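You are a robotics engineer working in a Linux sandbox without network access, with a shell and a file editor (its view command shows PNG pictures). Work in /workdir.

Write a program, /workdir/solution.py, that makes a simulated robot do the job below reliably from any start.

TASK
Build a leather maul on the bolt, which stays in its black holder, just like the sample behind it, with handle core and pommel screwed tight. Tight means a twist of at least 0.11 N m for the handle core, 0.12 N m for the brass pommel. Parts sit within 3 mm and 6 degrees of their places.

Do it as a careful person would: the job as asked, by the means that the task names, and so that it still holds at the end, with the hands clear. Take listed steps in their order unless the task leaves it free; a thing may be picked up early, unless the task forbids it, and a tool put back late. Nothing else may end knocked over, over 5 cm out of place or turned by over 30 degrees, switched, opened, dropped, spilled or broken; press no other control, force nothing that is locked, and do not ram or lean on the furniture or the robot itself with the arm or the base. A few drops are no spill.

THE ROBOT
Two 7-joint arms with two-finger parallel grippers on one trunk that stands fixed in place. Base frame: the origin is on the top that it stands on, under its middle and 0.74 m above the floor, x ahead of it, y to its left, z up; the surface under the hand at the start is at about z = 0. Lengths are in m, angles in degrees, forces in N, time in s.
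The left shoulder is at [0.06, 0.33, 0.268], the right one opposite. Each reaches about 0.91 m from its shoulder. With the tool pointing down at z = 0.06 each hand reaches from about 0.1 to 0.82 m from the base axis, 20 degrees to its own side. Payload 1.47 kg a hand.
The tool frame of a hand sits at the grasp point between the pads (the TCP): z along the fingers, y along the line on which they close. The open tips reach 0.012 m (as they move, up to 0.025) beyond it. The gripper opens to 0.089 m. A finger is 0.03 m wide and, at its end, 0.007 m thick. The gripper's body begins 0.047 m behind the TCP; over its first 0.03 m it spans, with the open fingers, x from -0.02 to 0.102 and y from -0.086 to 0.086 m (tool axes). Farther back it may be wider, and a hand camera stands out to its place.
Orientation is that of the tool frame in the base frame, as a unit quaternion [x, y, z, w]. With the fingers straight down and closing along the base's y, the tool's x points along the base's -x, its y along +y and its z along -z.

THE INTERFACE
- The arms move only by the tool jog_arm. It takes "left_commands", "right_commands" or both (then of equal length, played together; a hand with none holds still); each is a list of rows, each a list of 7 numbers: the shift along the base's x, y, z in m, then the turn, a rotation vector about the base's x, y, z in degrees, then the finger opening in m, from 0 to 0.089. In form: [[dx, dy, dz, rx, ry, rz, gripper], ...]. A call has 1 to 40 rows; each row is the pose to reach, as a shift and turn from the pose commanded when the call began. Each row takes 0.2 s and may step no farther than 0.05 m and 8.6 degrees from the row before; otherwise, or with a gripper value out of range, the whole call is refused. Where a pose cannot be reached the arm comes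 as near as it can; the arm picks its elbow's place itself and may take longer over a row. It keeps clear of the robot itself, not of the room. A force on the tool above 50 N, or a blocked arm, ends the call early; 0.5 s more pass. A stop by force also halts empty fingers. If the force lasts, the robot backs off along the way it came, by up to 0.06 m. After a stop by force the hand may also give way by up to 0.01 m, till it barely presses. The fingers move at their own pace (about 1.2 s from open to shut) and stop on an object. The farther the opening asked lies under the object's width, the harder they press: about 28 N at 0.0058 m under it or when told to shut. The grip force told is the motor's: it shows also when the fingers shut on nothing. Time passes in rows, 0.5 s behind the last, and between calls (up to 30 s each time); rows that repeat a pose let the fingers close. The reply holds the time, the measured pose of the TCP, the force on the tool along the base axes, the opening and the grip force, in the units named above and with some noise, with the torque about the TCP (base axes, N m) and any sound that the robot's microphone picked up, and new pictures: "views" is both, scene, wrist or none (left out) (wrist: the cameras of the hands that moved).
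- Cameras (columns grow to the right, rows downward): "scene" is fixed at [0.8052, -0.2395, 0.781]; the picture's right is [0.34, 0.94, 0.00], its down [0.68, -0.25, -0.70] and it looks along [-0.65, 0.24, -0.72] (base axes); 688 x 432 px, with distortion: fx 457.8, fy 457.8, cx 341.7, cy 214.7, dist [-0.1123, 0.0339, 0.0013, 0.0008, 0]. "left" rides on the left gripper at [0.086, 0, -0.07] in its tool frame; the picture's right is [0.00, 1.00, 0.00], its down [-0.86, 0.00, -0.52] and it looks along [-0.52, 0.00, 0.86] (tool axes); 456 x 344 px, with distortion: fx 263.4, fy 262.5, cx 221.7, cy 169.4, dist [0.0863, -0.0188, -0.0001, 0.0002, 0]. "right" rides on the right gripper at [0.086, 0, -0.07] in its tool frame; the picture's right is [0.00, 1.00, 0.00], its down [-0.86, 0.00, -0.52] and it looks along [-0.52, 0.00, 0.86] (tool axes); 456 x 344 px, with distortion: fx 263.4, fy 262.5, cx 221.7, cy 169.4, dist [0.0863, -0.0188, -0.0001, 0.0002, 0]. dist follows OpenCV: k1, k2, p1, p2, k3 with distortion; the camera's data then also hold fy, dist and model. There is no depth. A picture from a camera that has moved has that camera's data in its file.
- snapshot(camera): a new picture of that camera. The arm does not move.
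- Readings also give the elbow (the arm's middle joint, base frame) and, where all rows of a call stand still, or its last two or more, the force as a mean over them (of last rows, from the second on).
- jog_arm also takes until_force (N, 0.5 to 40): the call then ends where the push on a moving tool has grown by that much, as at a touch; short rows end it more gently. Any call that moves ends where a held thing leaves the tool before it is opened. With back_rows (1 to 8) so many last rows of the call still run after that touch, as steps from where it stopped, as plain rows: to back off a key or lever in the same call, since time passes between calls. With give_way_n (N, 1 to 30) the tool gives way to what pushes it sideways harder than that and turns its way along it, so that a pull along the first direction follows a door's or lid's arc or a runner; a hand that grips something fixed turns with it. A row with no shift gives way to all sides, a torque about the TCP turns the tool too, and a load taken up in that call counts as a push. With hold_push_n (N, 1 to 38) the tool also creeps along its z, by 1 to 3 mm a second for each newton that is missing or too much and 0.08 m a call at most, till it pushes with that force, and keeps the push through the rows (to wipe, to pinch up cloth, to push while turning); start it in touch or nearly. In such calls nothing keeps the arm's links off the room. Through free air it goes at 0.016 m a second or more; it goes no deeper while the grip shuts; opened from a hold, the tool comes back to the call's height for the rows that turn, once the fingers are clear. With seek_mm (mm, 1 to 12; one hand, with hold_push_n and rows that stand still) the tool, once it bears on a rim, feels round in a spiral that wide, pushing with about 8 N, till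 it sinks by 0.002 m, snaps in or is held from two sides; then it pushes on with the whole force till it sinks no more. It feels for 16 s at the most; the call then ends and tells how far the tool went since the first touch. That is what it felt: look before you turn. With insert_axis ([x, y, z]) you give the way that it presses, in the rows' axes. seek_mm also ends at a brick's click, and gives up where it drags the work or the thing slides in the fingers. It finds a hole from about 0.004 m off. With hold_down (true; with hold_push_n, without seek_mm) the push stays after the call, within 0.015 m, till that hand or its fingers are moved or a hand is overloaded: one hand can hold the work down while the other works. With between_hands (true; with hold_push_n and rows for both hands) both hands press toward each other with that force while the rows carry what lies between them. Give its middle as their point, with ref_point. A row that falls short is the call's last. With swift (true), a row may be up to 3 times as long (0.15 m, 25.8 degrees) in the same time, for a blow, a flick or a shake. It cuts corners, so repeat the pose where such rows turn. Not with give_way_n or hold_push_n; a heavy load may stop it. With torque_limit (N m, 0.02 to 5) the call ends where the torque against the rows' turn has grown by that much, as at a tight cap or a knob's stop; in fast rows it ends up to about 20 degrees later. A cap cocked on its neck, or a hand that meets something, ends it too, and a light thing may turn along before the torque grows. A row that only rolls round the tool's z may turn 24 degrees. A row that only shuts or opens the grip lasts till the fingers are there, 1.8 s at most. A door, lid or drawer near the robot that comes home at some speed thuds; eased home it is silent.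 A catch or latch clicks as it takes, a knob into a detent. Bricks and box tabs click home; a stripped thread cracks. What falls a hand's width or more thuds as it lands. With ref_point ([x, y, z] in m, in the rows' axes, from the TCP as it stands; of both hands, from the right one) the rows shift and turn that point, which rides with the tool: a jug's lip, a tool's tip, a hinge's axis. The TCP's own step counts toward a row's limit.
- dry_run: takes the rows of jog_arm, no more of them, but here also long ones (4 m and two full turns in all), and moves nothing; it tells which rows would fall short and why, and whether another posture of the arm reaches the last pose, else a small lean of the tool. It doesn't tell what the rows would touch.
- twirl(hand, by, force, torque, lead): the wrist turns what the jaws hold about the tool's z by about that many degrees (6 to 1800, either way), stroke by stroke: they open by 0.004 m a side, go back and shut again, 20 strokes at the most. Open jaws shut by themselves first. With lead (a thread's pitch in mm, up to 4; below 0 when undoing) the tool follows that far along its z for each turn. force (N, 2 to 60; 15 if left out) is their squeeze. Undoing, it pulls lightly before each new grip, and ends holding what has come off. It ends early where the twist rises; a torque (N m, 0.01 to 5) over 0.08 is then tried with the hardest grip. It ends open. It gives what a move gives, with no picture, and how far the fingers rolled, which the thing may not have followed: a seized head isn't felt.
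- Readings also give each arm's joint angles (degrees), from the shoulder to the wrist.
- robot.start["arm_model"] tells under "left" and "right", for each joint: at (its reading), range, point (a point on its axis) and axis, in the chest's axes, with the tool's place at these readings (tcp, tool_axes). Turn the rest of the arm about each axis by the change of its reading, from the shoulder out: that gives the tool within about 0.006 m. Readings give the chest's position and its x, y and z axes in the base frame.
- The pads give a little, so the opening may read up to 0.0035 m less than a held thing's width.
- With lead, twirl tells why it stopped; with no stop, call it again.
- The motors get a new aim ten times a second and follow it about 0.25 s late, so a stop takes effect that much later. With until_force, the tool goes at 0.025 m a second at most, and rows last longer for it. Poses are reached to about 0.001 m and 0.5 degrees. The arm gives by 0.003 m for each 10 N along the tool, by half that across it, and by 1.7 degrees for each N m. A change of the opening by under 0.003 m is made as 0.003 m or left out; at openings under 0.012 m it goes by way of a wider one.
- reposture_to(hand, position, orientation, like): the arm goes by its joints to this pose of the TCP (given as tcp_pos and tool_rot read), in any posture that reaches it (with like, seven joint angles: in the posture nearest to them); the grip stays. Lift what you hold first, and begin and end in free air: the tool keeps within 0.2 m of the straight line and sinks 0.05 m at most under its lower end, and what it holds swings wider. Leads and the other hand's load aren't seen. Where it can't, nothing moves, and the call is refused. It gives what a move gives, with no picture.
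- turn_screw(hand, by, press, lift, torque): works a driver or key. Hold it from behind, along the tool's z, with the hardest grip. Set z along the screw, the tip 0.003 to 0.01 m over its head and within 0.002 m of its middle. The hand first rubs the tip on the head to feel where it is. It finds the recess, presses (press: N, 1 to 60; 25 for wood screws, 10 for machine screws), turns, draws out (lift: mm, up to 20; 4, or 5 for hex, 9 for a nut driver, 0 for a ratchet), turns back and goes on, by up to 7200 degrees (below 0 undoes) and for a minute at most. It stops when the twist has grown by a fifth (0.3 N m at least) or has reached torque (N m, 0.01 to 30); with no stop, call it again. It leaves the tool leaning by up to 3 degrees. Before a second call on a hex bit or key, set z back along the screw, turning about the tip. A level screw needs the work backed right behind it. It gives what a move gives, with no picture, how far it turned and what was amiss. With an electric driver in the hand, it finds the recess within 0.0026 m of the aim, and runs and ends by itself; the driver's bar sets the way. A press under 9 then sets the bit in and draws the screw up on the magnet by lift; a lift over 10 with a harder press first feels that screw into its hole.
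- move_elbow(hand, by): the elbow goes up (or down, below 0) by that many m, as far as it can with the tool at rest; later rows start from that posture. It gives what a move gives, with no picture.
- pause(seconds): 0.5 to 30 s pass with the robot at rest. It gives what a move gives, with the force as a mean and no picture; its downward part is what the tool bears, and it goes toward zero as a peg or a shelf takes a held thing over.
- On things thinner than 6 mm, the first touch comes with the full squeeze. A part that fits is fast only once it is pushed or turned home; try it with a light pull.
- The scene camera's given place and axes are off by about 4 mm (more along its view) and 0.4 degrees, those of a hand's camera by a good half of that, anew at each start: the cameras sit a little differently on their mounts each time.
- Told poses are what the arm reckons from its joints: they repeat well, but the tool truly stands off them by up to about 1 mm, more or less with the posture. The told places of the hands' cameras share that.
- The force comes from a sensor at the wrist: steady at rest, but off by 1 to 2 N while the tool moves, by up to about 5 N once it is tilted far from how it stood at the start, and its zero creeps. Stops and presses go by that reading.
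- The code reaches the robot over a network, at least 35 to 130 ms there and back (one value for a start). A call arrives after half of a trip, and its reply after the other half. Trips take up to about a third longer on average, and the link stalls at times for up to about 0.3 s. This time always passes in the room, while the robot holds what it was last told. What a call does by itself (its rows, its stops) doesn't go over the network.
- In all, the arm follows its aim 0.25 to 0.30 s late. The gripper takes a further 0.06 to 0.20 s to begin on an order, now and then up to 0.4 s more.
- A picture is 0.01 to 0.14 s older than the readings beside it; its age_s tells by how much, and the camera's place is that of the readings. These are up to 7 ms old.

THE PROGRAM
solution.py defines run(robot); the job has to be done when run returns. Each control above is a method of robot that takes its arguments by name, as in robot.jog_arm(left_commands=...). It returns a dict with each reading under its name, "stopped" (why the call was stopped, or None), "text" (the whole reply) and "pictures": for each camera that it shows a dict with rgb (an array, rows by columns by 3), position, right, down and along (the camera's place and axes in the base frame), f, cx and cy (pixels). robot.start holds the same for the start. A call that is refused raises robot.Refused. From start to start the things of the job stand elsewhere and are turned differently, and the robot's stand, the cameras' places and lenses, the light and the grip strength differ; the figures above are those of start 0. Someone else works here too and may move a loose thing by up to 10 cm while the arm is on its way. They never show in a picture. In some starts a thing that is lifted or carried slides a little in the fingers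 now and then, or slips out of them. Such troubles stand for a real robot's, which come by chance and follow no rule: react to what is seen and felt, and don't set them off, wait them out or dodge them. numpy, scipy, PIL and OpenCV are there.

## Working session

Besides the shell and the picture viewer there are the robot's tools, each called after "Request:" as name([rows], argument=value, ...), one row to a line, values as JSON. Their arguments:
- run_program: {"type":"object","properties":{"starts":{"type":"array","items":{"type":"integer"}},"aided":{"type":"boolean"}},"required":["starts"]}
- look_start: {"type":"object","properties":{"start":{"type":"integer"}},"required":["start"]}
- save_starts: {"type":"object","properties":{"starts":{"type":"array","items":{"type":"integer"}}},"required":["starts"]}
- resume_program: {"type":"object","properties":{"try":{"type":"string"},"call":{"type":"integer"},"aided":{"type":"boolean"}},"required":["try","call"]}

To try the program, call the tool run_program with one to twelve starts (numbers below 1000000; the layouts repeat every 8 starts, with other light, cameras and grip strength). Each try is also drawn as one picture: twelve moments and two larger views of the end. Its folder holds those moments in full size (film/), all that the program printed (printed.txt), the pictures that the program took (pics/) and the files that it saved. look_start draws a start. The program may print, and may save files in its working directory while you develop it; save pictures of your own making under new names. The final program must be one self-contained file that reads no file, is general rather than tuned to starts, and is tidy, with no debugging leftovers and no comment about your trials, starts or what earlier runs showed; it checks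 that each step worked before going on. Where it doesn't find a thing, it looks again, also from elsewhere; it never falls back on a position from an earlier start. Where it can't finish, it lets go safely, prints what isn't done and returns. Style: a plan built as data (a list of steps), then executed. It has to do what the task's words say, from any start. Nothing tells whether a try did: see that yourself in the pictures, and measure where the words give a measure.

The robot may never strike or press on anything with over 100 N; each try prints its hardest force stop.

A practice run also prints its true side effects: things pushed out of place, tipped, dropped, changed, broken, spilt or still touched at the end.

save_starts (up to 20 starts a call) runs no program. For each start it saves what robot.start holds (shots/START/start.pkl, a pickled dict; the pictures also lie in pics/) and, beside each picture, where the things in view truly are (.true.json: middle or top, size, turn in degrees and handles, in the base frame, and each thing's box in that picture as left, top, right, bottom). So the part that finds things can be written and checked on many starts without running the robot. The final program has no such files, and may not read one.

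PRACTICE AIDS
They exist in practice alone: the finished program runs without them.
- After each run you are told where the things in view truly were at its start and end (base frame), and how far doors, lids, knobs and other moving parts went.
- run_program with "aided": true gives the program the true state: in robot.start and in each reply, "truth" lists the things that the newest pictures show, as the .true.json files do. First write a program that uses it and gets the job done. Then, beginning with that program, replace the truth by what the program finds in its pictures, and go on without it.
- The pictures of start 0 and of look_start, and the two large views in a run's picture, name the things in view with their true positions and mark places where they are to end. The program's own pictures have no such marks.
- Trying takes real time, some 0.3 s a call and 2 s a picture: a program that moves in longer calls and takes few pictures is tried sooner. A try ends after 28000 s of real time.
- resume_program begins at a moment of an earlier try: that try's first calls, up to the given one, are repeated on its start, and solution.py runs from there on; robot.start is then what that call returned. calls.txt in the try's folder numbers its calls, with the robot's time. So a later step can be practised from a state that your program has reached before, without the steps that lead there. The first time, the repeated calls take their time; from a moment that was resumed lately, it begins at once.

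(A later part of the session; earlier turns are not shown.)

Request:
run_program(starts=[76,77,78,79,80,81,82,83,84,85,86,87])

```text
start 76: the program ran to its end; ended at 1415 s after 674 calls; force stops 0; side effects: none; picture: runs/049_start76/film.png
truly, at the start (base frame, m): wide brass plate middle [0.123, -0.227, 0.004], turned 89.0 degrees; largest rawhide disc middle [0.244, -0.123, 0.007], turned 78.0 degrees; large rawhide disc middle [0.123, -0.046, 0.007], turned 65.0 degrees; middling rawhide disc middle [0.198, -0.293, 0.007], turned 66.0 degrees; small rawhide disc middle [0.327, -0.05, 0.007], turned 85.0 degrees; smallest rawhide disc middle [0.3, -0.237, 0.007], turned 85.0 degrees; steel spacer middle [0.331, -0.322, 0.004], turned 125.0 degrees; leather washer middle [0.104, 0.119, 0.005], turned 116.0 degrees; leather washer middle [0.294, 0.055, 0.005], turned 123.0 degrees; leather washer middle [0.126, 0.194, 0.005], turned 105.0 degrees; leather washer middle [0.317, 0.354, 0.005], turned 99.0 degrees; leather washer middle [0.256, 0.114, 0.005], turned 100.0 degrees; leather washer middle [0.197, 0.243, 0.005], turned 78.0 degrees; leather washer middle [0.4, 0.238, 0.005], turned 82.0 degrees; leather washer middle [0.334, 0.292, 0.005], turned 90.0 degrees; leather washer middle [0.357, 0.159, 0.005], turned 67.0 degrees
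truly, at the end (base frame, m): wide brass plate middle [0.225, 0.0, 0.026], turned 101.0 degrees; largest rawhide disc middle [0.225, 0.0, 0.037], turned 81.0 degrees; large rawhide disc middle [0.225, 0.0, 0.051], turned 47.0 degrees; middling rawhide disc middle [0.225, 0.0, 0.065], turned 78.0 degrees; small rawhide disc middle [0.225, 0.0, 0.079], turned 72.0 degrees; smallest rawhide disc middle [0.226, 0.0, 0.093], turned -125.0 degrees; steel spacer middle [0.225, 0.001, 0.104], turned -159.0 degrees; leather washer middle [0.225, 0.0, 0.22], turned 93.0 degrees; leather washer middle [0.225, 0.0, 0.21], turned 89.0 degrees; leather washer middle [0.225, 0.0, 0.153], turned 86.0 degrees; leather washer middle [0.225, 0.0, 0.201], turned 26.0 degrees; leather washer middle [0.225, 0.0, 0.182], turned 83.0 degrees; leather washer middle [0.225, 0.0, 0.134], turned 59.0 degrees; leather washer middle [0.225, 0.0, 0.163], turned 91.0 degrees; leather washer middle [0.225, 0.0, 0.191], turned 31.0 degrees; leather washer middle [0.225, 0.0, 0.144], turned 70.0 degrees
the left arm was stopped (left hand): the held thing left the tool; the commanded pose is now the measured one; trying again
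the 42 mm rawhide disc has slipped out of the fingers; trying again
The maul is built.

start 77: the program ran to its end; ended at 1163 s after 587 calls; force stops 0; side effects: none; picture: runs/049_start77/film.png
truly, at the start (base frame, m): wide brass plate middle [0.309, -0.315, 0.004], turned 90.0 degrees; largest rawhide disc middle [0.285, -0.132, 0.007], turned 65.0 degrees; large rawhide disc middle [0.189, -0.068, 0.007], turned 110.0 degrees; middling rawhide disc middle [0.136, -0.176, 0.007], turned 86.0 degrees; small rawhide disc middle [0.463, -0.036, 0.007], turned 113.0 degrees; smallest rawhide disc middle [0.397, -0.201, 0.007], turned 55.0 degrees; steel spacer middle [0.402, -0.333, 0.004], turned 99.0 degrees; leather washer middle [0.154, 0.248, 0.005], turned 99.0 degrees; leather washer middle [0.372, 0.094, 0.005], turned 119.0 degrees; leather washer middle [0.153, 0.117, 0.005], turned 103.0 degrees; leather washer middle [0.422, 0.264, 0.005], turned 77.0 degrees; leather washer middle [0.276, 0.11, 0.005], turned 99.0 degrees; leather washer middle [0.26, 0.246, 0.005], turned 75.0 degrees; leather washer middle [0.324, 0.243, 0.005], turned 84.0 degrees; leather washer middle [0.264, 0.33, 0.005], turned 104.0 degrees; leather washer middle [0.409, 0.172, 0.005], turned 90.0 degrees
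truly, at the end (base frame, m): wide brass plate middle [0.275, 0.0, 0.026], turned 100.0 degrees; largest rawhide disc middle [0.275, 0.0, 0.037], turned 73.0 degrees; large rawhide disc middle [0.276, 0.0, 0.051], turned 127.0 degrees; middling rawhide disc middle [0.275, 0.0, 0.065], turned 108.0 degrees; small rawhide disc middle [0.275, 0.0, 0.079], turned 95.0 degrees; smallest rawhide disc middle [0.275, 0.0, 0.093], turned 52.0 degrees; steel spacer middle [0.275, 0.0, 0.104], turned 141.0 degrees; leather washer middle [0.275, 0.0, 0.22], turned 84.0 degrees; leather washer middle [0.275, 0.0, 0.134], turned 118.0 degrees; leather washer middle [0.275, 0.0, 0.153], turned 81.0 degrees; leather washer middle [0.275, 0.0, 0.201], turned 71.0 degrees; leather washer middle [0.275, 0.0, 0.182], turned 83.0 degrees; leather washer middle [0.275, 0.0, 0.172], turned 54.0 degrees; leather washer middle [0.275, 0.0, 0.163], turned 70.0 degrees; leather washer middle [0.275, 0.0, 0.191], turned 83.0 degrees; leather washer middle [0.275, 0.0, 0.144], turned 86.0 degrees
the steel spacer is no longer where it was; trying again
The maul is built.

start 78: the program ran to its end; ended at 1255 s after 578 calls; force stops 0; side effects: none; picture: runs/049_start78/film.png
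truly, at the start (base frame, m): wide brass plate middle [0.152, -0.214, 0.004], turned 87.0 degrees; largest rawhide disc middle [0.236, -0.132, 0.007], turned 85.0 degrees; large rawhide disc middle [0.073, -0.113, 0.007], turned 77.0 degrees; middling rawhide disc middle [0.224, -0.278, 0.007], turned 89.0 degrees; small rawhide disc middle [0.335, -0.149, 0.007], turned 68.0 degrees; smallest rawhide disc middle [0.262, -0.211, 0.007], turned 86.0 degrees; steel spacer middle [0.324, -0.283, 0.004], turned 86.0 degrees; leather washer middle [0.216, 0.238, 0.005], turned 89.0 degrees; leather washer middle [0.346, 0.127, 0.005], turned 114.0 degrees; leather washer middle [0.146, 0.182, 0.005], turned 91.0 degrees; leather washer middle [0.357, 0.327, 0.005], turned 126.0 degrees; leather washer middle [0.255, 0.114, 0.005], turned 87.0 degrees; leather washer middle [0.077, 0.228, 0.005], turned 78.0 degrees; leather washer middle [0.325, 0.266, 0.005], turned 96.0 degrees; leather washer middle [0.193, 0.31, 0.005], turned 78.0 degrees; leather washer middle [0.345, 0.208, 0.005], turned 68.0 degrees
truly, at the end (base frame, m): wide brass plate middle [0.225, 0.0, 0.026], turned 109.0 degrees; largest rawhide disc middle [0.225, 0.001, 0.037], turned 86.0 degrees; large rawhide disc middle [0.225, 0.0, 0.051], turned 97.0 degrees; middling rawhide disc middle [0.225, 0.0, 0.065], turned 99.0 degrees; small rawhide disc middle [0.225, 0.0, 0.079], turned 64.0 degrees; smallest rawhide disc middle [0.225, 0.0, 0.093], turned 88.0 degrees; steel spacer middle [0.225, 0.0, 0.104], turned 91.0 degrees; leather washer middle [0.225, 0.0, 0.125], turned 68.0 degrees; leather washer middle [0.225, 0.0, 0.134], turned 99.0 degrees; leather washer middle [0.225, 0.0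, 0.144], turned 69.0 degrees; leather washer middle [0.225, 0.0, 0.191], turned 50.0 degrees; leather washer middle [0.225, 0.0, 0.182], turned 46.0 degrees; leather washer middle [0.225, 0.0, 0.21], turned 111.0 degrees; leather washer middle [0.225, 0.0, 0.163], turned 78.0 degrees; leather washer middle [0.225, 0.0, 0.201], turned 51.0 degrees; leather washer middle [0.225, 0.0, 0.153], turned 48.0 degrees
the steel spacer has slipped out of the fingers; trying again
the brown washer, or something near it, is not where it was; trying again
the brass pommel has slipped out of the fingers; trying again
The maul is built.

start 79: the program ran to its end; ended at 1254 s after 612 calls; force stops 0; side effects: none; picture: runs/049_start79/film.png
truly, at the start (base frame, m): wide brass plate middle [0.198, -0.22, 0.004], turned 88.0 degrees; largest rawhide disc middle [0.4, -0.22, 0.007], turned 98.0 degrees; large rawhide disc middle [0.128, 0.004, 0.007], turned 93.0 degrees; middling rawhide disc middle [0.12, -0.253, 0.007], turned 95.0 degrees; small rawhide disc middle [0.43, -0.009, 0.007], turned 54.0 degrees; smallest rawhide disc middle [0.26, -0.128, 0.007], turned 63.0 degrees; steel spacer middle [0.298, -0.283, 0.004], turned 103.0 degrees; leather washer middle [0.162, 0.207, 0.005], turned 67.0 degrees; leather washer middle [0.379, 0.114, 0.005], turned 124.0 degrees; leather washer middle [0.27, 0.243, 0.005], turned 64.0 degrees; leather washer middle [0.382, 0.318, 0.005], turned 107.0 degrees; leather washer middle [0.199, 0.071, 0.005], turned 65.0 degrees; leather washer middle [0.206, 0.272, 0.005], turned 63.0 degrees; leather washer middle [0.415, 0.256, 0.005], turned 70.0 degrees; leather washer middle [0.302, 0.356, 0.005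], turned 95.0 degrees; leather washer middle [0.47, 0.137, 0.005], turned 59.0 degrees
truly, at the end (base frame, m): wide brass plate middle [0.275, 0.0, 0.026], turned 105.0 degrees; largest rawhide disc middle [0.275, 0.0, 0.037], turned 94.0 degrees; large rawhide disc middle [0.275, 0.0, 0.051], turned 141.0 degrees; middling rawhide disc middle [0.275, -0.001, 0.065], turned 123.0 degrees; small rawhide disc middle [0.275, 0.0, 0.079], turned 35.0 degrees; smallest rawhide disc middle [0.275, 0.0, 0.093], turned 70.0 degrees; steel spacer middle [0.275, 0.0, 0.104], turned 109.0 degrees; leather washer middle [0.275, 0.0, 0.125], turned 32.0 degrees; leather washer middle [0.275, 0.0, 0.134], turned 122.0 degrees; leather washer middle [0.275, 0.0, 0.153], turned 41.0 degrees; leather washer middle [0.275, 0.0, 0.191], turned 48.0 degrees; leather washer middle [0.275, 0.0, 0.163], turned 53.0 degrees; leather washer middle [0.275, 0.001, 0.172], turned 39.0 degrees; leather washer middle [0.275, 0.0, 0.182], turned 61.0 degrees; leather washer middle [0.275, 0.0, 0.201], turned 40.0 degrees; leather washer middle [0.275, 0.0, 0.144], turned 67.0 degrees
the left arm was stopped (left hand): the held thing left the tool; the commanded pose is now the measured one; trying again
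the 54 mm rawhide disc has slipped out of the fingers; trying again
the black washer, or something near it, is not where it was; trying again
the brown washer, or something near it, is not where it was; trying again
The maul is built.

start 80: the program ran to its end; ended at 967 s after 534 calls; force stops 0; side effects: none; picture: runs/049_start80/film.png
truly, at the start (base frame, m): wide brass plate middle [0.24, -0.314, 0.004], turned 92.0 degrees; largest rawhide disc middle [0.234, -0.114, 0.007], turned 112.0 degrees; large rawhide disc middle [0.138, -0.096, 0.007], turned 60.0 degrees; middling rawhide disc middle [0.106, -0.215, 0.007], turned 57.0 degrees; small rawhide disc middle [0.336, -0.086, 0.007], turned 126.0 degrees; smallest rawhide disc middle [0.208, -0.199, 0.007], turned 72.0 degrees; steel spacer middle [0.351, -0.321, 0.004], turned 129.0 degrees; leather washer middle [0.101, 0.114, 0.005], turned 100.0 degrees; leather washer middle [0.356, 0.021, 0.005], turned 120.0 degrees; leather washer middle [0.119, 0.179, 0.005], turned 95.0 degrees; leather washer middle [0.333, 0.329, 0.005], turned 92.0 degrees; leather washer middle [0.242, 0.103, 0.005], turned 126.0 degrees; leather washer middle [0.15, 0.245, 0.005], turned 68.0 degrees; leather washer middle [0.373, 0.211, 0.005], turned 88.0 degrees; leather washer middle [0.33, 0.275, 0.005], turned 105.0 degrees; leather washer middle [0.253, 0.242, 0.005], turned 110.0 degrees
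truly, at the end (base frame, m): largest rawhide disc middle [0.225, 0.0, 0.037], turned 115.0 degrees; large rawhide disc middle [0.225, 0.0, 0.051], turned 72.0 degrees; middling rawhide disc middle [0.226, 0.0, 0.065], turned 74.0 degrees; small rawhide disc middle [0.225, 0.0, 0.079], turned 118.0 degrees; smallest rawhide disc middle [0.226, 0.0, 0.093], turned 79.0 degrees; steel spacer middle [0.225, 0.0, 0.104], turned 126.0 degrees; leather washer middle [0.225, 0.0, 0.22], turned 80.0 degrees; leather washer middle [0.225, 0.0, 0.134], turned 96.0 degrees; leather washer middle [0.225, 0.0, 0.191], turned 75.0 degrees; leather washer middle [0.225, 0.0, 0.153], turned 22.0 degrees; leather washer middle [0.225, 0.0, 0.163], turned 113.0 degrees; leather washer middle [0.225, 0.0, 0.21], turned 47.0 degrees; leather washer middle [0.225, 0.0, 0.182], turned 93.0 degrees; leather washer middle [0.225, 0.0, 0.144], turned 55.0 degrees; leather washer middle [0.225, 0.0, 0.201], turned 100.0 degrees; leather washer middle [0.225, 0.0, 0.172], turned 153.0 degrees
the brown washer, or something near it, is not where it was; trying again
the hand fell short of the brass pommel; trying again
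the hand fell short of the brass pommel; trying again
Stopped because the brass pommel is out of reach. Not done: screw on the brass pommel; tighten the brass pommel; compare the maul with the sample.

start 81: the program ran to its end; ended at 1262 s after 623 calls; force stops 0; side effects: none; picture: runs/049_start81/film.png
truly, at the start (base frame, m): wide brass plate middle [0.148, -0.208, 0.004], turned 121.0 degrees; largest rawhide disc middle [0.416, -0.108, 0.007], turned 85.0 degrees; large rawhide disc middle [0.249, -0.116, 0.007], turned 92.0 degrees; middling rawhide disc middle [0.016, -0.236, 0.007], turned 126.0 degrees; small rawhide disc middle [0.385, -0.025, 0.007], turned 69.0 degrees; smallest rawhide disc middle [0.332, -0.097, 0.007], turned 97.0 degrees; steel spacer middle [0.395, -0.204, 0.004], turned 112.0 degrees; leather washer middle [0.222, 0.265, 0.005], turned 88.0 degrees; leather washer middle [0.302, 0.054, 0.005], turned 122.0 degrees; leather washer middle [0.093, 0.093, 0.005], turned 70.0 degrees; leather washer middle [0.372, 0.289, 0.005], turned 65.0 degrees; leather washer middle [0.261, 0.128, 0.005], turned 85.0 degrees; leather washer middle [0.174, 0.196, 0.005], turned 95.0 degrees; leather washer middle [0.34, 0.124, 0.005], turned 61.0 degrees; leather washer middle [0.292, 0.318, 0.005], turned 88.0 degrees; leather washer middle [0.32, 0.219, 0.005], turned 68.0 degrees
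truly, at the end (base frame, m): wide brass plate middle [0.225, 0.0, 0.026], turned 148.0 degrees; largest rawhide disc middle [0.225, 0.0, 0.037], turned 69.0 degrees; large rawhide disc middle [0.224, 0.0, 0.051], turned 93.0 degrees; middling rawhide disc middle [0.225, 0.0, 0.065], turned 158.0 degrees; small rawhide disc middle [0.226, 0.0, 0.079], turned 51.0 degrees; smallest rawhide disc middle [0.225, 0.0, 0.093], turned 89.0 degrees; steel spacer middle [0.225, 0.0, 0.104], turned 103.0 degrees; leather washer middle [0.225, 0.0, 0.125], turned 72.0 degrees; leather washer middle [0.225, 0.0, 0.172], turned 73.0 degrees; leather washer middle [0.225, 0.0, 0.191], turned 52.0 degrees; leather washer middle [0.225, 0.0, 0.153], turned 67.0 degrees; leather washer middle [0.225, 0.0, 0.182], turned 62.0 degrees; leather washer middle [0.225, 0.0, 0.134], turned 81.0 degrees; leather washer middle [0.225, 0.0, 0.163], turned 64.0 degrees; leather washer middle [0.225, 0.0, 0.201], turned 81.0 degrees; leather washer middle [0.225, 0.0, 0.144], turned 69.0 degrees
the left arm was stopped (left hand): the held thing left the tool; the commanded pose is now the measured one; trying again
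the brass plate has slipped out of the fingers; trying again
the left arm was stopped (left hand): the held thing left the tool; the commanded pose is now the measured one; trying again
the handle core has slipped out of the fingers; trying again
the brown washer has slipped out of the fingers; trying again
The maul is built.

start 82: the program ran to its end; ended at 1471 s after 708 calls; force stops 0; side effects: none; picture: runs/049_start82/film.png
truly, at the start (base frame, m): wide brass plate middle [0.261, -0.299, 0.004], turned 87.0 degrees; largest rawhide disc middle [0.412, -0.109, 0.007], turned 92.0 degrees; large rawhide disc middle [0.1, -0.007, 0.007], turned 101.0 degrees; middling rawhide disc middle [0.138, -0.213, 0.007], turned 75.0 degrees; small rawhide disc middle [0.29, -0.117, 0.007], turned 81.0 degrees; smallest rawhide disc middle [0.275, -0.188, 0.007], turned 89.0 degrees; steel spacer middle [0.33, -0.299, 0.004], turned 121.0 degrees; leather washer middle [0.241, 0.242, 0.005], turned 90.0 degrees; leather washer middle [0.361, 0.069, 0.005], turned 64.0 degrees; leather washer middle [0.107, 0.083, 0.005], turned 63.0 degrees; leather washer middle [0.26, 0.373, 0.005], turned 59.0 degrees; leather washer middle [0.223, 0.095, 0.005], turned 100.0 degrees; leather washer middle [0.183, 0.304, 0.005], turned 100.0 degrees; leather washer middle [0.419, 0.175, 0.005], turned 89.0 degrees; leather washer middle [0.326, 0.315, 0.005], turned 98.0 degrees; leather washer middle [0.299, 0.101, 0.005], turned 88.0 degrees
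truly, at the end (base frame, m): wide brass plate middle [0.225, 0.0, 0.026], turned 91.0 degrees; largest rawhide disc middle [0.225, 0.001, 0.037], turned 81.0 degrees; large rawhide disc middle [0.225, 0.0, 0.051], turned 88.0 degrees; middling rawhide disc middle [0.225, 0.0, 0.065], turned 92.0 degrees; small rawhide disc middle [0.225, 0.0, 0.079], turned 58.0 degrees; smallest rawhide disc middle [0.225, 0.0, 0.093], turned 93.0 degrees; steel spacer middle [0.225, 0.0, 0.104], turned 123.0 degrees; leather washer middle [0.225, 0.0, 0.125], turned 74.0 degrees; leather washer middle [0.225, 0.0, 0.134], turned 75.0 degrees; leather washer middle [0.225, 0.0, 0.144], turned 42.0 degrees; leather washer middle [0.225, 0.0, 0.201], turned -178.0 degrees; leather washer middle [0.225, 0.0, 0.182], turned 84.0 degrees; leather washer middle [0.225, 0.0, 0.21], turned 80.0 degrees; leather washer middle [0.225, 0.0, 0.163], turned 93.0 degrees; leather washer middle [0.225, 0.0, 0.153], turned 92.0 degrees; leather washer middle [0.225, 0.0, 0.191], turned 72.0 degrees
the left arm was stopped (left hand): the held thing left the tool; the commanded pose is now the measured one; trying again
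the 54 mm rawhide disc has slipped out of the fingers; trying again
the left arm was stopped (left hand): the held thing left the tool; the commanded pose is now the measured one; trying again
the 46 mm rawhide disc has slipped out of the fingers; trying again
the brown washer has slid in the fingers; trying again
the right arm was stopped (right hand): the held thing left the tool; the commanded pose is now the measured one; trying again
the brass pommel has slipped out of the fingers; trying again
the brass pommel has slid in the fingers; trying again
the brass pommel has slid in the fingers; trying again
The maul is built.

start 83: the program ran to its end; ended at 1273 s after 618 calls; force stops 0; side effects: none; picture: runs/049_start83/film.png
truly, at the start (base frame, m): wide brass plate middle [0.215, -0.314, 0.004], turned 96.0 degrees; largest rawhide disc middle [0.32, -0.258, 0.007], turned 118.0 degrees; large rawhide disc middle [0.097, -0.007, 0.007], turned 90.0 degrees; middling rawhide disc middle [0.125, -0.232, 0.007], turned 115.0 degrees; small rawhide disc middle [0.353, -0.141, 0.007], turned 96.0 degrees; smallest rawhide disc middle [0.216, -0.129, 0.007], turned 116.0 degrees; steel spacer middle [0.417, -0.186, 0.004], turned 92.0 degrees; leather washer middle [0.37, 0.166, 0.005], turned 51.0 degrees; leather washer middle [0.372, 0.016, 0.005], turned 105.0 degrees; leather washer middle [0.162, 0.202, 0.005], turned 102.0 degrees; leather washer middle [0.179, 0.307, 0.005], turned 61.0 degrees; leather washer middle [0.221, 0.095, 0.005], turned 127.0 degrees; leather washer middle [0.077, 0.192, 0.005], turned 106.0 degrees; leather washer middle [0.294, 0.285, 0.005], turned 126.0 degrees; leather washer middle [0.362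, 0.3, 0.005], turned 125.0 degrees; leather washer middle [0.417, 0.075, 0.005], turned 59.0 degrees
truly, at the end (base frame, m): wide brass plate middle [0.225, 0.0, 0.026], turned 106.0 degrees; largest rawhide disc middle [0.225, 0.0, 0.037], turned 119.0 degrees; large rawhide disc middle [0.226, 0.0, 0.051], turned 95.0 degrees; middling rawhide disc middle [0.226, 0.0, 0.065], turned 102.0 degrees; small rawhide disc middle [0.225, 0.0, 0.079], turned 58.0 degrees; smallest rawhide disc middle [0.225, 0.0, 0.093], turned 118.0 degrees; steel spacer middle [0.225, 0.0, 0.104], turned 79.0 degrees; leather washer middle [0.225, 0.0, 0.125], turned 27.0 degrees; leather washer middle [0.225, 0.0, 0.134], turned 77.0 degrees; leather washer middle [0.225, 0.0, 0.191], turned 77.0 degrees; leather washer middle [0.225, 0.0, 0.201], turned 47.0 degrees; leather washer middle [0.225, 0.0, 0.182], turned 108.0 degrees; leather washer middle [0.225, 0.0, 0.21], turned 57.0 degrees; leather washer middle [0.225, 0.0, 0.163], turned 112.0 degrees; leather washer middle [0.225, 0.0, 0.153], turned 53.0 degrees; leather washer middle [0.225, 0.0, 0.144], turned 24.0 degrees
the 54 mm rawhide disc is no longer where it was; trying again
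The maul is built.

start 84: the program ran to its end; ended at 1180 s after 603 calls; force stops 0; side effects: none; picture: runs/049_start84/film.png
truly, at the start (base frame, m): wide brass plate middle [0.123, -0.227, 0.004], turned 89.0 degrees; largest rawhide disc middle [0.244, -0.123, 0.007], turned 78.0 degrees; large rawhide disc middle [0.123, -0.046, 0.007], turned 65.0 degrees; middling rawhide disc middle [0.198, -0.293, 0.007], turned 66.0 degrees; small rawhide disc middle [0.327, -0.05, 0.007], turned 85.0 degrees; smallest rawhide disc middle [0.3, -0.237, 0.007], turned 85.0 degrees; steel spacer middle [0.331, -0.322, 0.004], turned 125.0 degrees; leather washer middle [0.104, 0.119, 0.005], turned 116.0 degrees; leather washer middle [0.294, 0.055, 0.005], turned 123.0 degrees; leather washer middle [0.126, 0.194, 0.005], turned 105.0 degrees; leather washer middle [0.317, 0.354, 0.005], turned 99.0 degrees; leather washer middle [0.256, 0.114, 0.005], turned 100.0 degrees; leather washer middle [0.197, 0.243, 0.005], turned 78.0 degrees; leather washer middle [0.4, 0.238, 0.005], turned 82.0 degrees; leather washer middle [0.334, 0.292, 0.005], turned 90.0 degrees; leather washer middle [0.357, 0.159, 0.005], turned 67.0 degrees
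truly, at the end (base frame, m): wide brass plate middle [0.225, 0.0, 0.026], turned 106.0 degrees; largest rawhide disc middle [0.225, 0.001, 0.037], turned 81.0 degrees; large rawhide disc middle [0.225, 0.0, 0.051], turned 46.0 degrees; middling rawhide disc middle [0.226, 0.0, 0.065], turned 78.0 degrees; small rawhide disc middle [0.225, -0.001, 0.079], turned 71.0 degrees; smallest rawhide disc middle [0.225, 0.0, 0.093], turned 87.0 degrees; steel spacer middle [0.225, 0.0, 0.104], turned 127.0 degrees; leather washer middle [0.225, 0.0, 0.22], turned 86.0 degrees; leather washer middle [0.225, 0.0, 0.21], turned 73.0 degrees; leather washer middle [0.225, 0.0, 0.201], turned 76.0 degrees; leather washer middle [0.225, 0.0, 0.153], turned 22.0 degrees; leather washer middle [0.225, 0.0, 0.163], turned 75.0 degrees; leather washer middle [0.225, 0.0, 0.172], turned 53.0 degrees; leather washer middle [0.225, 0.0, 0.182], turned 77.0 degrees; leather washer middle [0.225, 0.0, 0.144], turned 20.0 degrees; leather washer middle [0.225, 0.0, 0.191], turned 62.0 degrees
the handle core took a twist of only 0.14 N m; trying again
the brown washer, or something near it, is not where it was; trying again
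The maul is built.

start 85: the program ran to its end; ended at 1285 s after 596 calls; force stops 0; side effects: none; picture: runs/049_start85/film.png
truly, at the start (base frame, m): wide brass plate middle [0.309, -0.315, 0.004], turned 90.0 degrees; largest rawhide disc middle [0.285, -0.132, 0.007], turned 65.0 degrees; large rawhide disc middle [0.189, -0.068, 0.007], turned 110.0 degrees; middling rawhide disc middle [0.136, -0.176, 0.007], turned 86.0 degrees; small rawhide disc middle [0.463, -0.036, 0.007], turned 113.0 degrees; smallest rawhide disc middle [0.397, -0.201, 0.007], turned 55.0 degrees; steel spacer middle [0.402, -0.333, 0.004], turned 99.0 degrees; leather washer middle [0.154, 0.248, 0.005], turned 99.0 degrees; leather washer middle [0.372, 0.094, 0.005], turned 119.0 degrees; leather washer middle [0.153, 0.117, 0.005], turned 103.0 degrees; leather washer middle [0.422, 0.264, 0.005], turned 77.0 degrees; leather washer middle [0.276, 0.109, 0.005], turned 99.0 degrees; leather washer middle [0.26, 0.246, 0.005], turned 75.0 degrees; leather washer middle [0.324, 0.243, 0.005], turned 84.0 degrees; leather washer middle [0.264, 0.33, 0.005], turned 104.0 degrees; leather washer middle [0.409, 0.172, 0.005], turned 90.0 degrees
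truly, at the end (base frame, m): wide brass plate middle [0.275, 0.0, 0.026], turned 96.0 degrees; largest rawhide disc middle [0.275, 0.0, 0.037], turned 73.0 degrees; large rawhide disc middle [0.274, 0.0, 0.051], turned 127.0 degrees; middling rawhide disc middle [0.275, -0.001, 0.065], turned 108.0 degrees; small rawhide disc middle [0.275, 0.0, 0.079], turned 95.0 degrees; smallest rawhide disc middle [0.275, 0.0, 0.093], turned 56.0 degrees; steel spacer middle [0.275, 0.0, 0.104], turned 126.0 degrees; leather washer middle [0.275, 0.0, 0.22], turned 106.0 degrees; leather washer middle [0.275, 0.0, 0.134], turned 125.0 degrees; leather washer middle [0.275, 0.0, 0.144], turned 88.0 degrees; leather washer middle [0.275, 0.0, 0.201], turned 72.0 degrees; leather washer middle [0.275, 0.0, 0.182], turned 78.0 degrees; leather washer middle [0.275, 0.0, 0.172], turned 55.0 degrees; leather washer middle [0.275, 0.0, 0.163], turned 73.0 degrees; leather washer middle [0.274, 0.0, 0.191], turned 85.0 degrees; leather washer middle [0.274, 0.0, 0.153], turned 84.0 degrees
the 42 mm rawhide disc is no longer where it was; trying again
the brass pommel has slipped out of the fingers; trying again
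the right arm was stopped (right hand): the held thing left the tool; the commanded pose is now the measured one; trying again
the brass pommel has slipped out of the fingers; trying again
The maul is built.

start 86: the program ran to its end; ended at 1174 s after 568 calls; force stops 0; side effects: none; picture: runs/049_start86/film.png
truly, at the start (base frame, m): wide brass plate middle [0.152, -0.214, 0.004], turned 87.0 degrees; largest rawhide disc middle [0.236, -0.132, 0.007], turned 85.0 degrees; large rawhide disc middle [0.073, -0.113, 0.007], turned 77.0 degrees; middling rawhide disc middle [0.224, -0.278, 0.007], turned 89.0 degrees; small rawhide disc middle [0.335, -0.149, 0.007], turned 68.0 degrees; smallest rawhide disc middle [0.261, -0.211, 0.007], turned 86.0 degrees; steel spacer middle [0.324, -0.283, 0.004], turned 86.0 degrees; leather washer middle [0.216, 0.238, 0.005], turned 89.0 degrees; leather washer middle [0.346, 0.127, 0.005], turned 114.0 degrees; leather washer middle [0.146, 0.182, 0.005], turned 91.0 degrees; leather washer middle [0.357, 0.327, 0.005], turned 126.0 degrees; leather washer middle [0.255, 0.114, 0.005], turned 87.0 degrees; leather washer middle [0.077, 0.228, 0.005], turned 78.0 degrees; leather washer middle [0.325, 0.266, 0.005], turned 96.0 degrees; leather washer middle [0.194, 0.31, 0.005], turned 78.0 degrees; leather washer middle [0.345, 0.208, 0.005], turned 68.0 degrees
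truly, at the end (base frame, m): wide brass plate middle [0.225, 0.0, 0.026], turned 107.0 degrees; largest rawhide disc middle [0.224, 0.0, 0.037], turned 85.0 degrees; large rawhide disc middle [0.225, 0.0, 0.051], turned 97.0 degrees; middling rawhide disc middle [0.225, 0.0, 0.065], turned 96.0 degrees; small rawhide disc middle [0.225, 0.0, 0.079], turned 60.0 degrees; smallest rawhide disc middle [0.225, -0.001, 0.093], turned 88.0 degrees; steel spacer middle [0.225, -0.001, 0.104], turned 87.0 degrees; leather washer middle [0.225, 0.0, 0.125], turned 78.0 degrees; leather washer middle [0.225, 0.0, 0.134], turned 108.0 degrees; leather washer middle [0.225, 0.0, 0.144], turned 71.0 degrees; leather washer middle [0.225, 0.0, 0.191], turned 60.0 degrees; leather washer middle [0.225, 0.0, 0.182], turned 70.0 degrees; leather washer middle [0.225, 0.0, 0.21], turned 122.0 degrees; leather washer middle [0.225, 0.0, 0.163], turned 82.0 degrees; leather washer middle [0.225, 0.0, 0.201], turned 59.0 degrees; leather washer middle [0.225, 0.0, 0.153], turned 65.0 degrees
the 50 mm rawhide disc has slipped out of the fingers; trying again
the brown washer, or something near it, is not where it was; trying again
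The maul is built.

start 87: the program ran to its end; ended at 1267 s after 619 calls; force stops 0; side effects: none; picture: runs/049_start87/film.png
truly, at the start (base frame, m): wide brass plate middle [0.198, -0.22, 0.004], turned 88.0 degrees; largest rawhide disc middle [0.4, -0.22, 0.007], turned 98.0 degrees; large rawhide disc middle [0.128, 0.004, 0.007], turned 93.0 degrees; middling rawhide disc middle [0.12, -0.253, 0.007], turned 95.0 degrees; small rawhide disc middle [0.43, -0.009, 0.007], turned 54.0 degrees; smallest rawhide disc middle [0.26, -0.128, 0.007], turned 63.0 degrees; steel spacer middle [0.298, -0.283, 0.004], turned 103.0 degrees; leather washer middle [0.162, 0.207, 0.005], turned 67.0 degrees; leather washer middle [0.379, 0.114, 0.005], turned 124.0 degrees; leather washer middle [0.27, 0.243, 0.005], turned 64.0 degrees; leather washer middle [0.382, 0.318, 0.005], turned 107.0 degrees; leather washer middle [0.199, 0.071, 0.005], turned 65.0 degrees; leather washer middle [0.206, 0.272, 0.005], turned 63.0 degrees; leather washer middle [0.415, 0.256, 0.005], turned 70.0 degrees; leather washer middle [0.302, 0.356, 0.005], turned 95.0 degrees; leather washer middle [0.47, 0.137, 0.005], turned 59.0 degrees
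truly, at the end (base frame, m): wide brass plate middle [0.275, 0.0, 0.026], turned 108.0 degrees; largest rawhide disc middle [0.275, 0.0, 0.037], turned 94.0 degrees; large rawhide disc middle [0.275, 0.0, 0.051], turned 69.0 degrees; middling rawhide disc middle [0.275, 0.0, 0.065], turned 122.0 degrees; small rawhide disc middle [0.275, 0.0, 0.079], turned 36.0 degrees; smallest rawhide disc middle [0.275, 0.0, 0.093], turned 70.0 degrees; steel spacer middle [0.275, 0.001, 0.104], turned 109.0 degrees; leather washer middle [0.275, 0.0, 0.125], turned 36.0 degrees; leather washer middle [0.275, 0.0, 0.134], turned 126.0 degrees; leather washer middle [0.275, 0.0, 0.153], turned 46.0 degrees; leather washer middle [0.275, 0.0, 0.191], turned 61.0 degrees; leather washer middle [0.275, 0.0, 0.163], turned 56.0 degrees; leather washer middle [0.275, 0.0, 0.172], turned 42.0 degrees; leather washer middle [0.275, 0.0, 0.182], turned 64.0 degrees; leather washer middle [0.275, 0.0, 0.201], turned 39.0 degrees; leather washer middle [0.275, 0.0, 0.144], turned 71.0 degrees
the 54 mm rawhide disc is no longer where it was; trying again
the black washer, or something near it, is not where it was; trying again
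the brown washer, or something near it, is not where it was; trying again
The maul is built.
```

View /workdir/runs/049_start80/film.png

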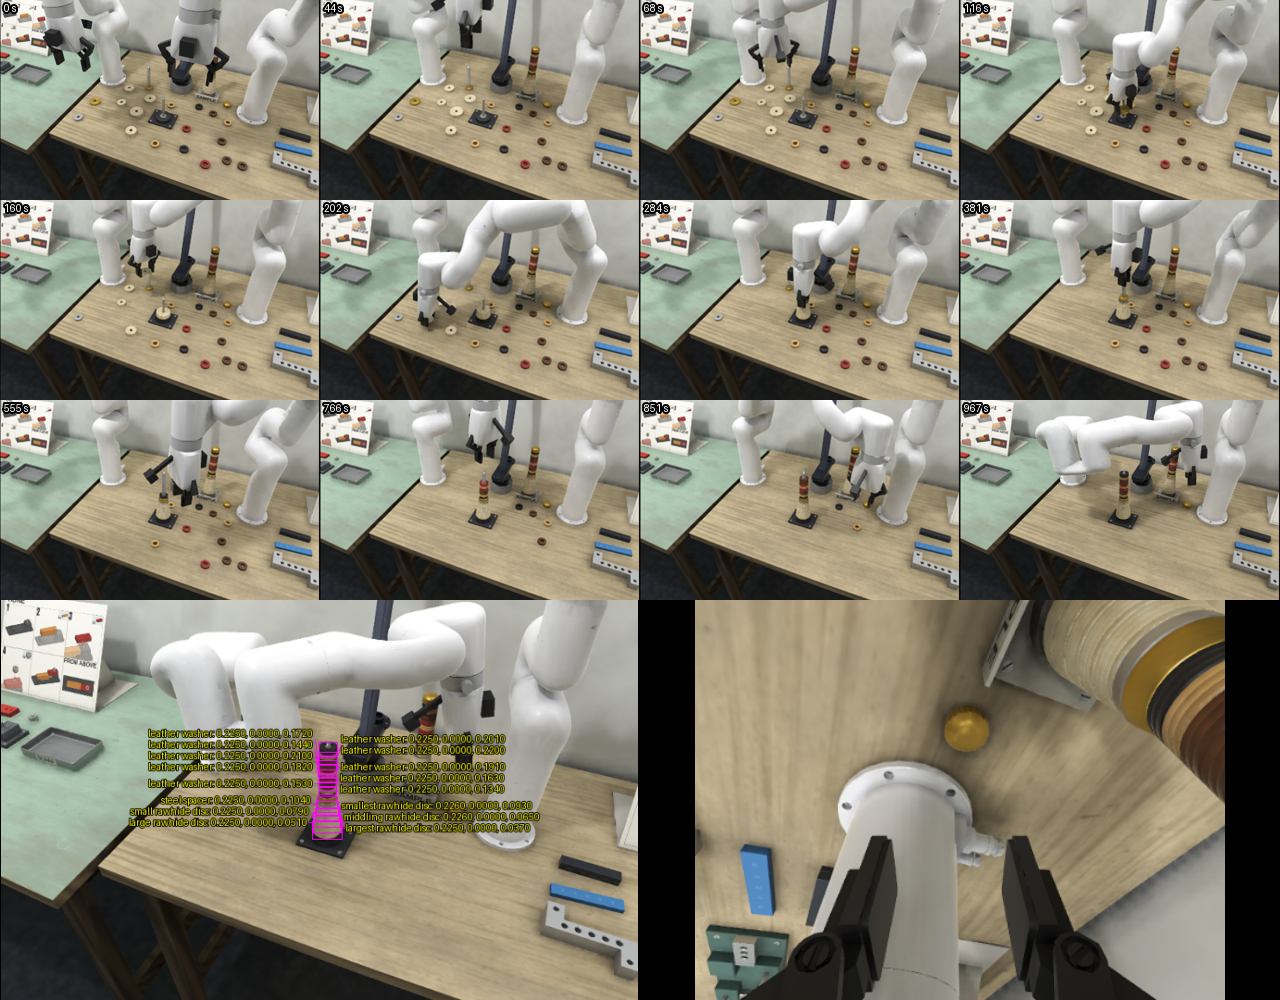

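```bash
cd /workdir && cp solution.py tmp/solution_049.py && mkdir -p tmp/src_049 && cp src/* tmp/src_049/ ; ls runs/049_start80; cat runs/049_start80/printed.txt; tail -30 runs/049_start80/calls.txt | cut -c1-260; ls runs/049_start80/pics | tail -20; wc -l src/*; cat build.sh; cat mexp.py
```

```text
calls.txt
film
film.png
pics
printed.txt
solution.py
the brown washer, or something near it, is not where it was; trying again
the hand fell short of the brass pommel; trying again
the hand fell short of the brass pommel; trying again
Stopped because the brass pommel is out of reach. Not done: screw on the brass pommel; tighten the brass pommel; compare the maul with the sample.
505 890.8 s snapshot
506 891.9 s jog_arm
507 896.3 s jog_arm
508 897.3 s jog_arm
509 898.7 s jog_arm
510 900.1 s jog_arm
511 900.2 s snapshot
512 918.8 s jog_arm
513 920.7 s reposture_to
514 922.4 s reposture_to
515 922.5 s snapshot
516 924.1 s reposture_to
517 924.1 s snapshot
518 925.5 s jog_arm
519 927.9 s jog_arm
520 929.3 s jog_arm
521 930.6 s reposture_to
522 951.1 s reposture_to
523 953.4 s reposture_to
524 955.8 s reposture_to
525 958.1 s reposture_to
526 959.5 s reposture_to
527 961.0 s reposture_to
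528 961.0 s snapshot
529 962.6 s reposture_to
530 962.6 s snapshot
531 963.9 s jog_arm
532 964.9 s jog_arm
533 965.9 s jog_arm
534 967.1 s reposture_to
541_right.json
541_right.png
544_right.json
544_right.png
546_right.json
546_right.png
550_right.json
550_right.png
555_right.json
555_right.png
562_right.json
562_right.png
566_right.json
566_right.png
568_right.json
568_right.png
580_right.json
580_right.png
582_right.json
582_right.png
   314 src/a_kin.py
   322 src/b_vis.py
   292 src/c_find.py
   295 src/d_rig.py
   632 src/e_job.py
    72 src/x_drop.py
    17 src/x_ref.py
    45 src/x_survey.py
    97 src/z_dev.py
  2086 total
#!/bin/bash
# build.sh final | dev [extra files]
cd /workdir
if [ "$1" = final ]; then cat src/[a-e]_*.py > solution.py; else shift; cat src/[a-e]_*.py src/z_dev.py "$@" > solution.py; fi
python3 -m py_compile solution.py && wc -l solution.py
# mexp.py body.py RUN:CALL ... : dev build that resumes from any of several moments
import pickle,sys,re,subprocess
A={}
for a in sys.argv[2:]:
    run,k=a.split(':'); k=int(k)
    S=pickle.load(open(f'runs/{run}/states.pkl','rb'))
    t=[float(m.group(2)) for l in open(f'runs/{run}/dbg.txt') if (m:=re.match(r'(\d+) (\d+\.\d) ',l)) and int(m.group(1))<=k][-1]
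    A[t]=(k,S[min(c for c in S if c>=k)]); print(run,k,t,min(c for c in S if c>=k))
open('tmp/state.py','w').write('_A='+repr(A).replace('np.float64','').replace('np.int64','')+'''
def _resume(robot):
    _N[0],S=_A[min(_A,key=lambda t:abs(t-robot.start["time_s"]))]
    return _restore(robot,S)
''')
subprocess.run(['./build.sh','dev','tmp/state.py',sys.argv[1]])
```

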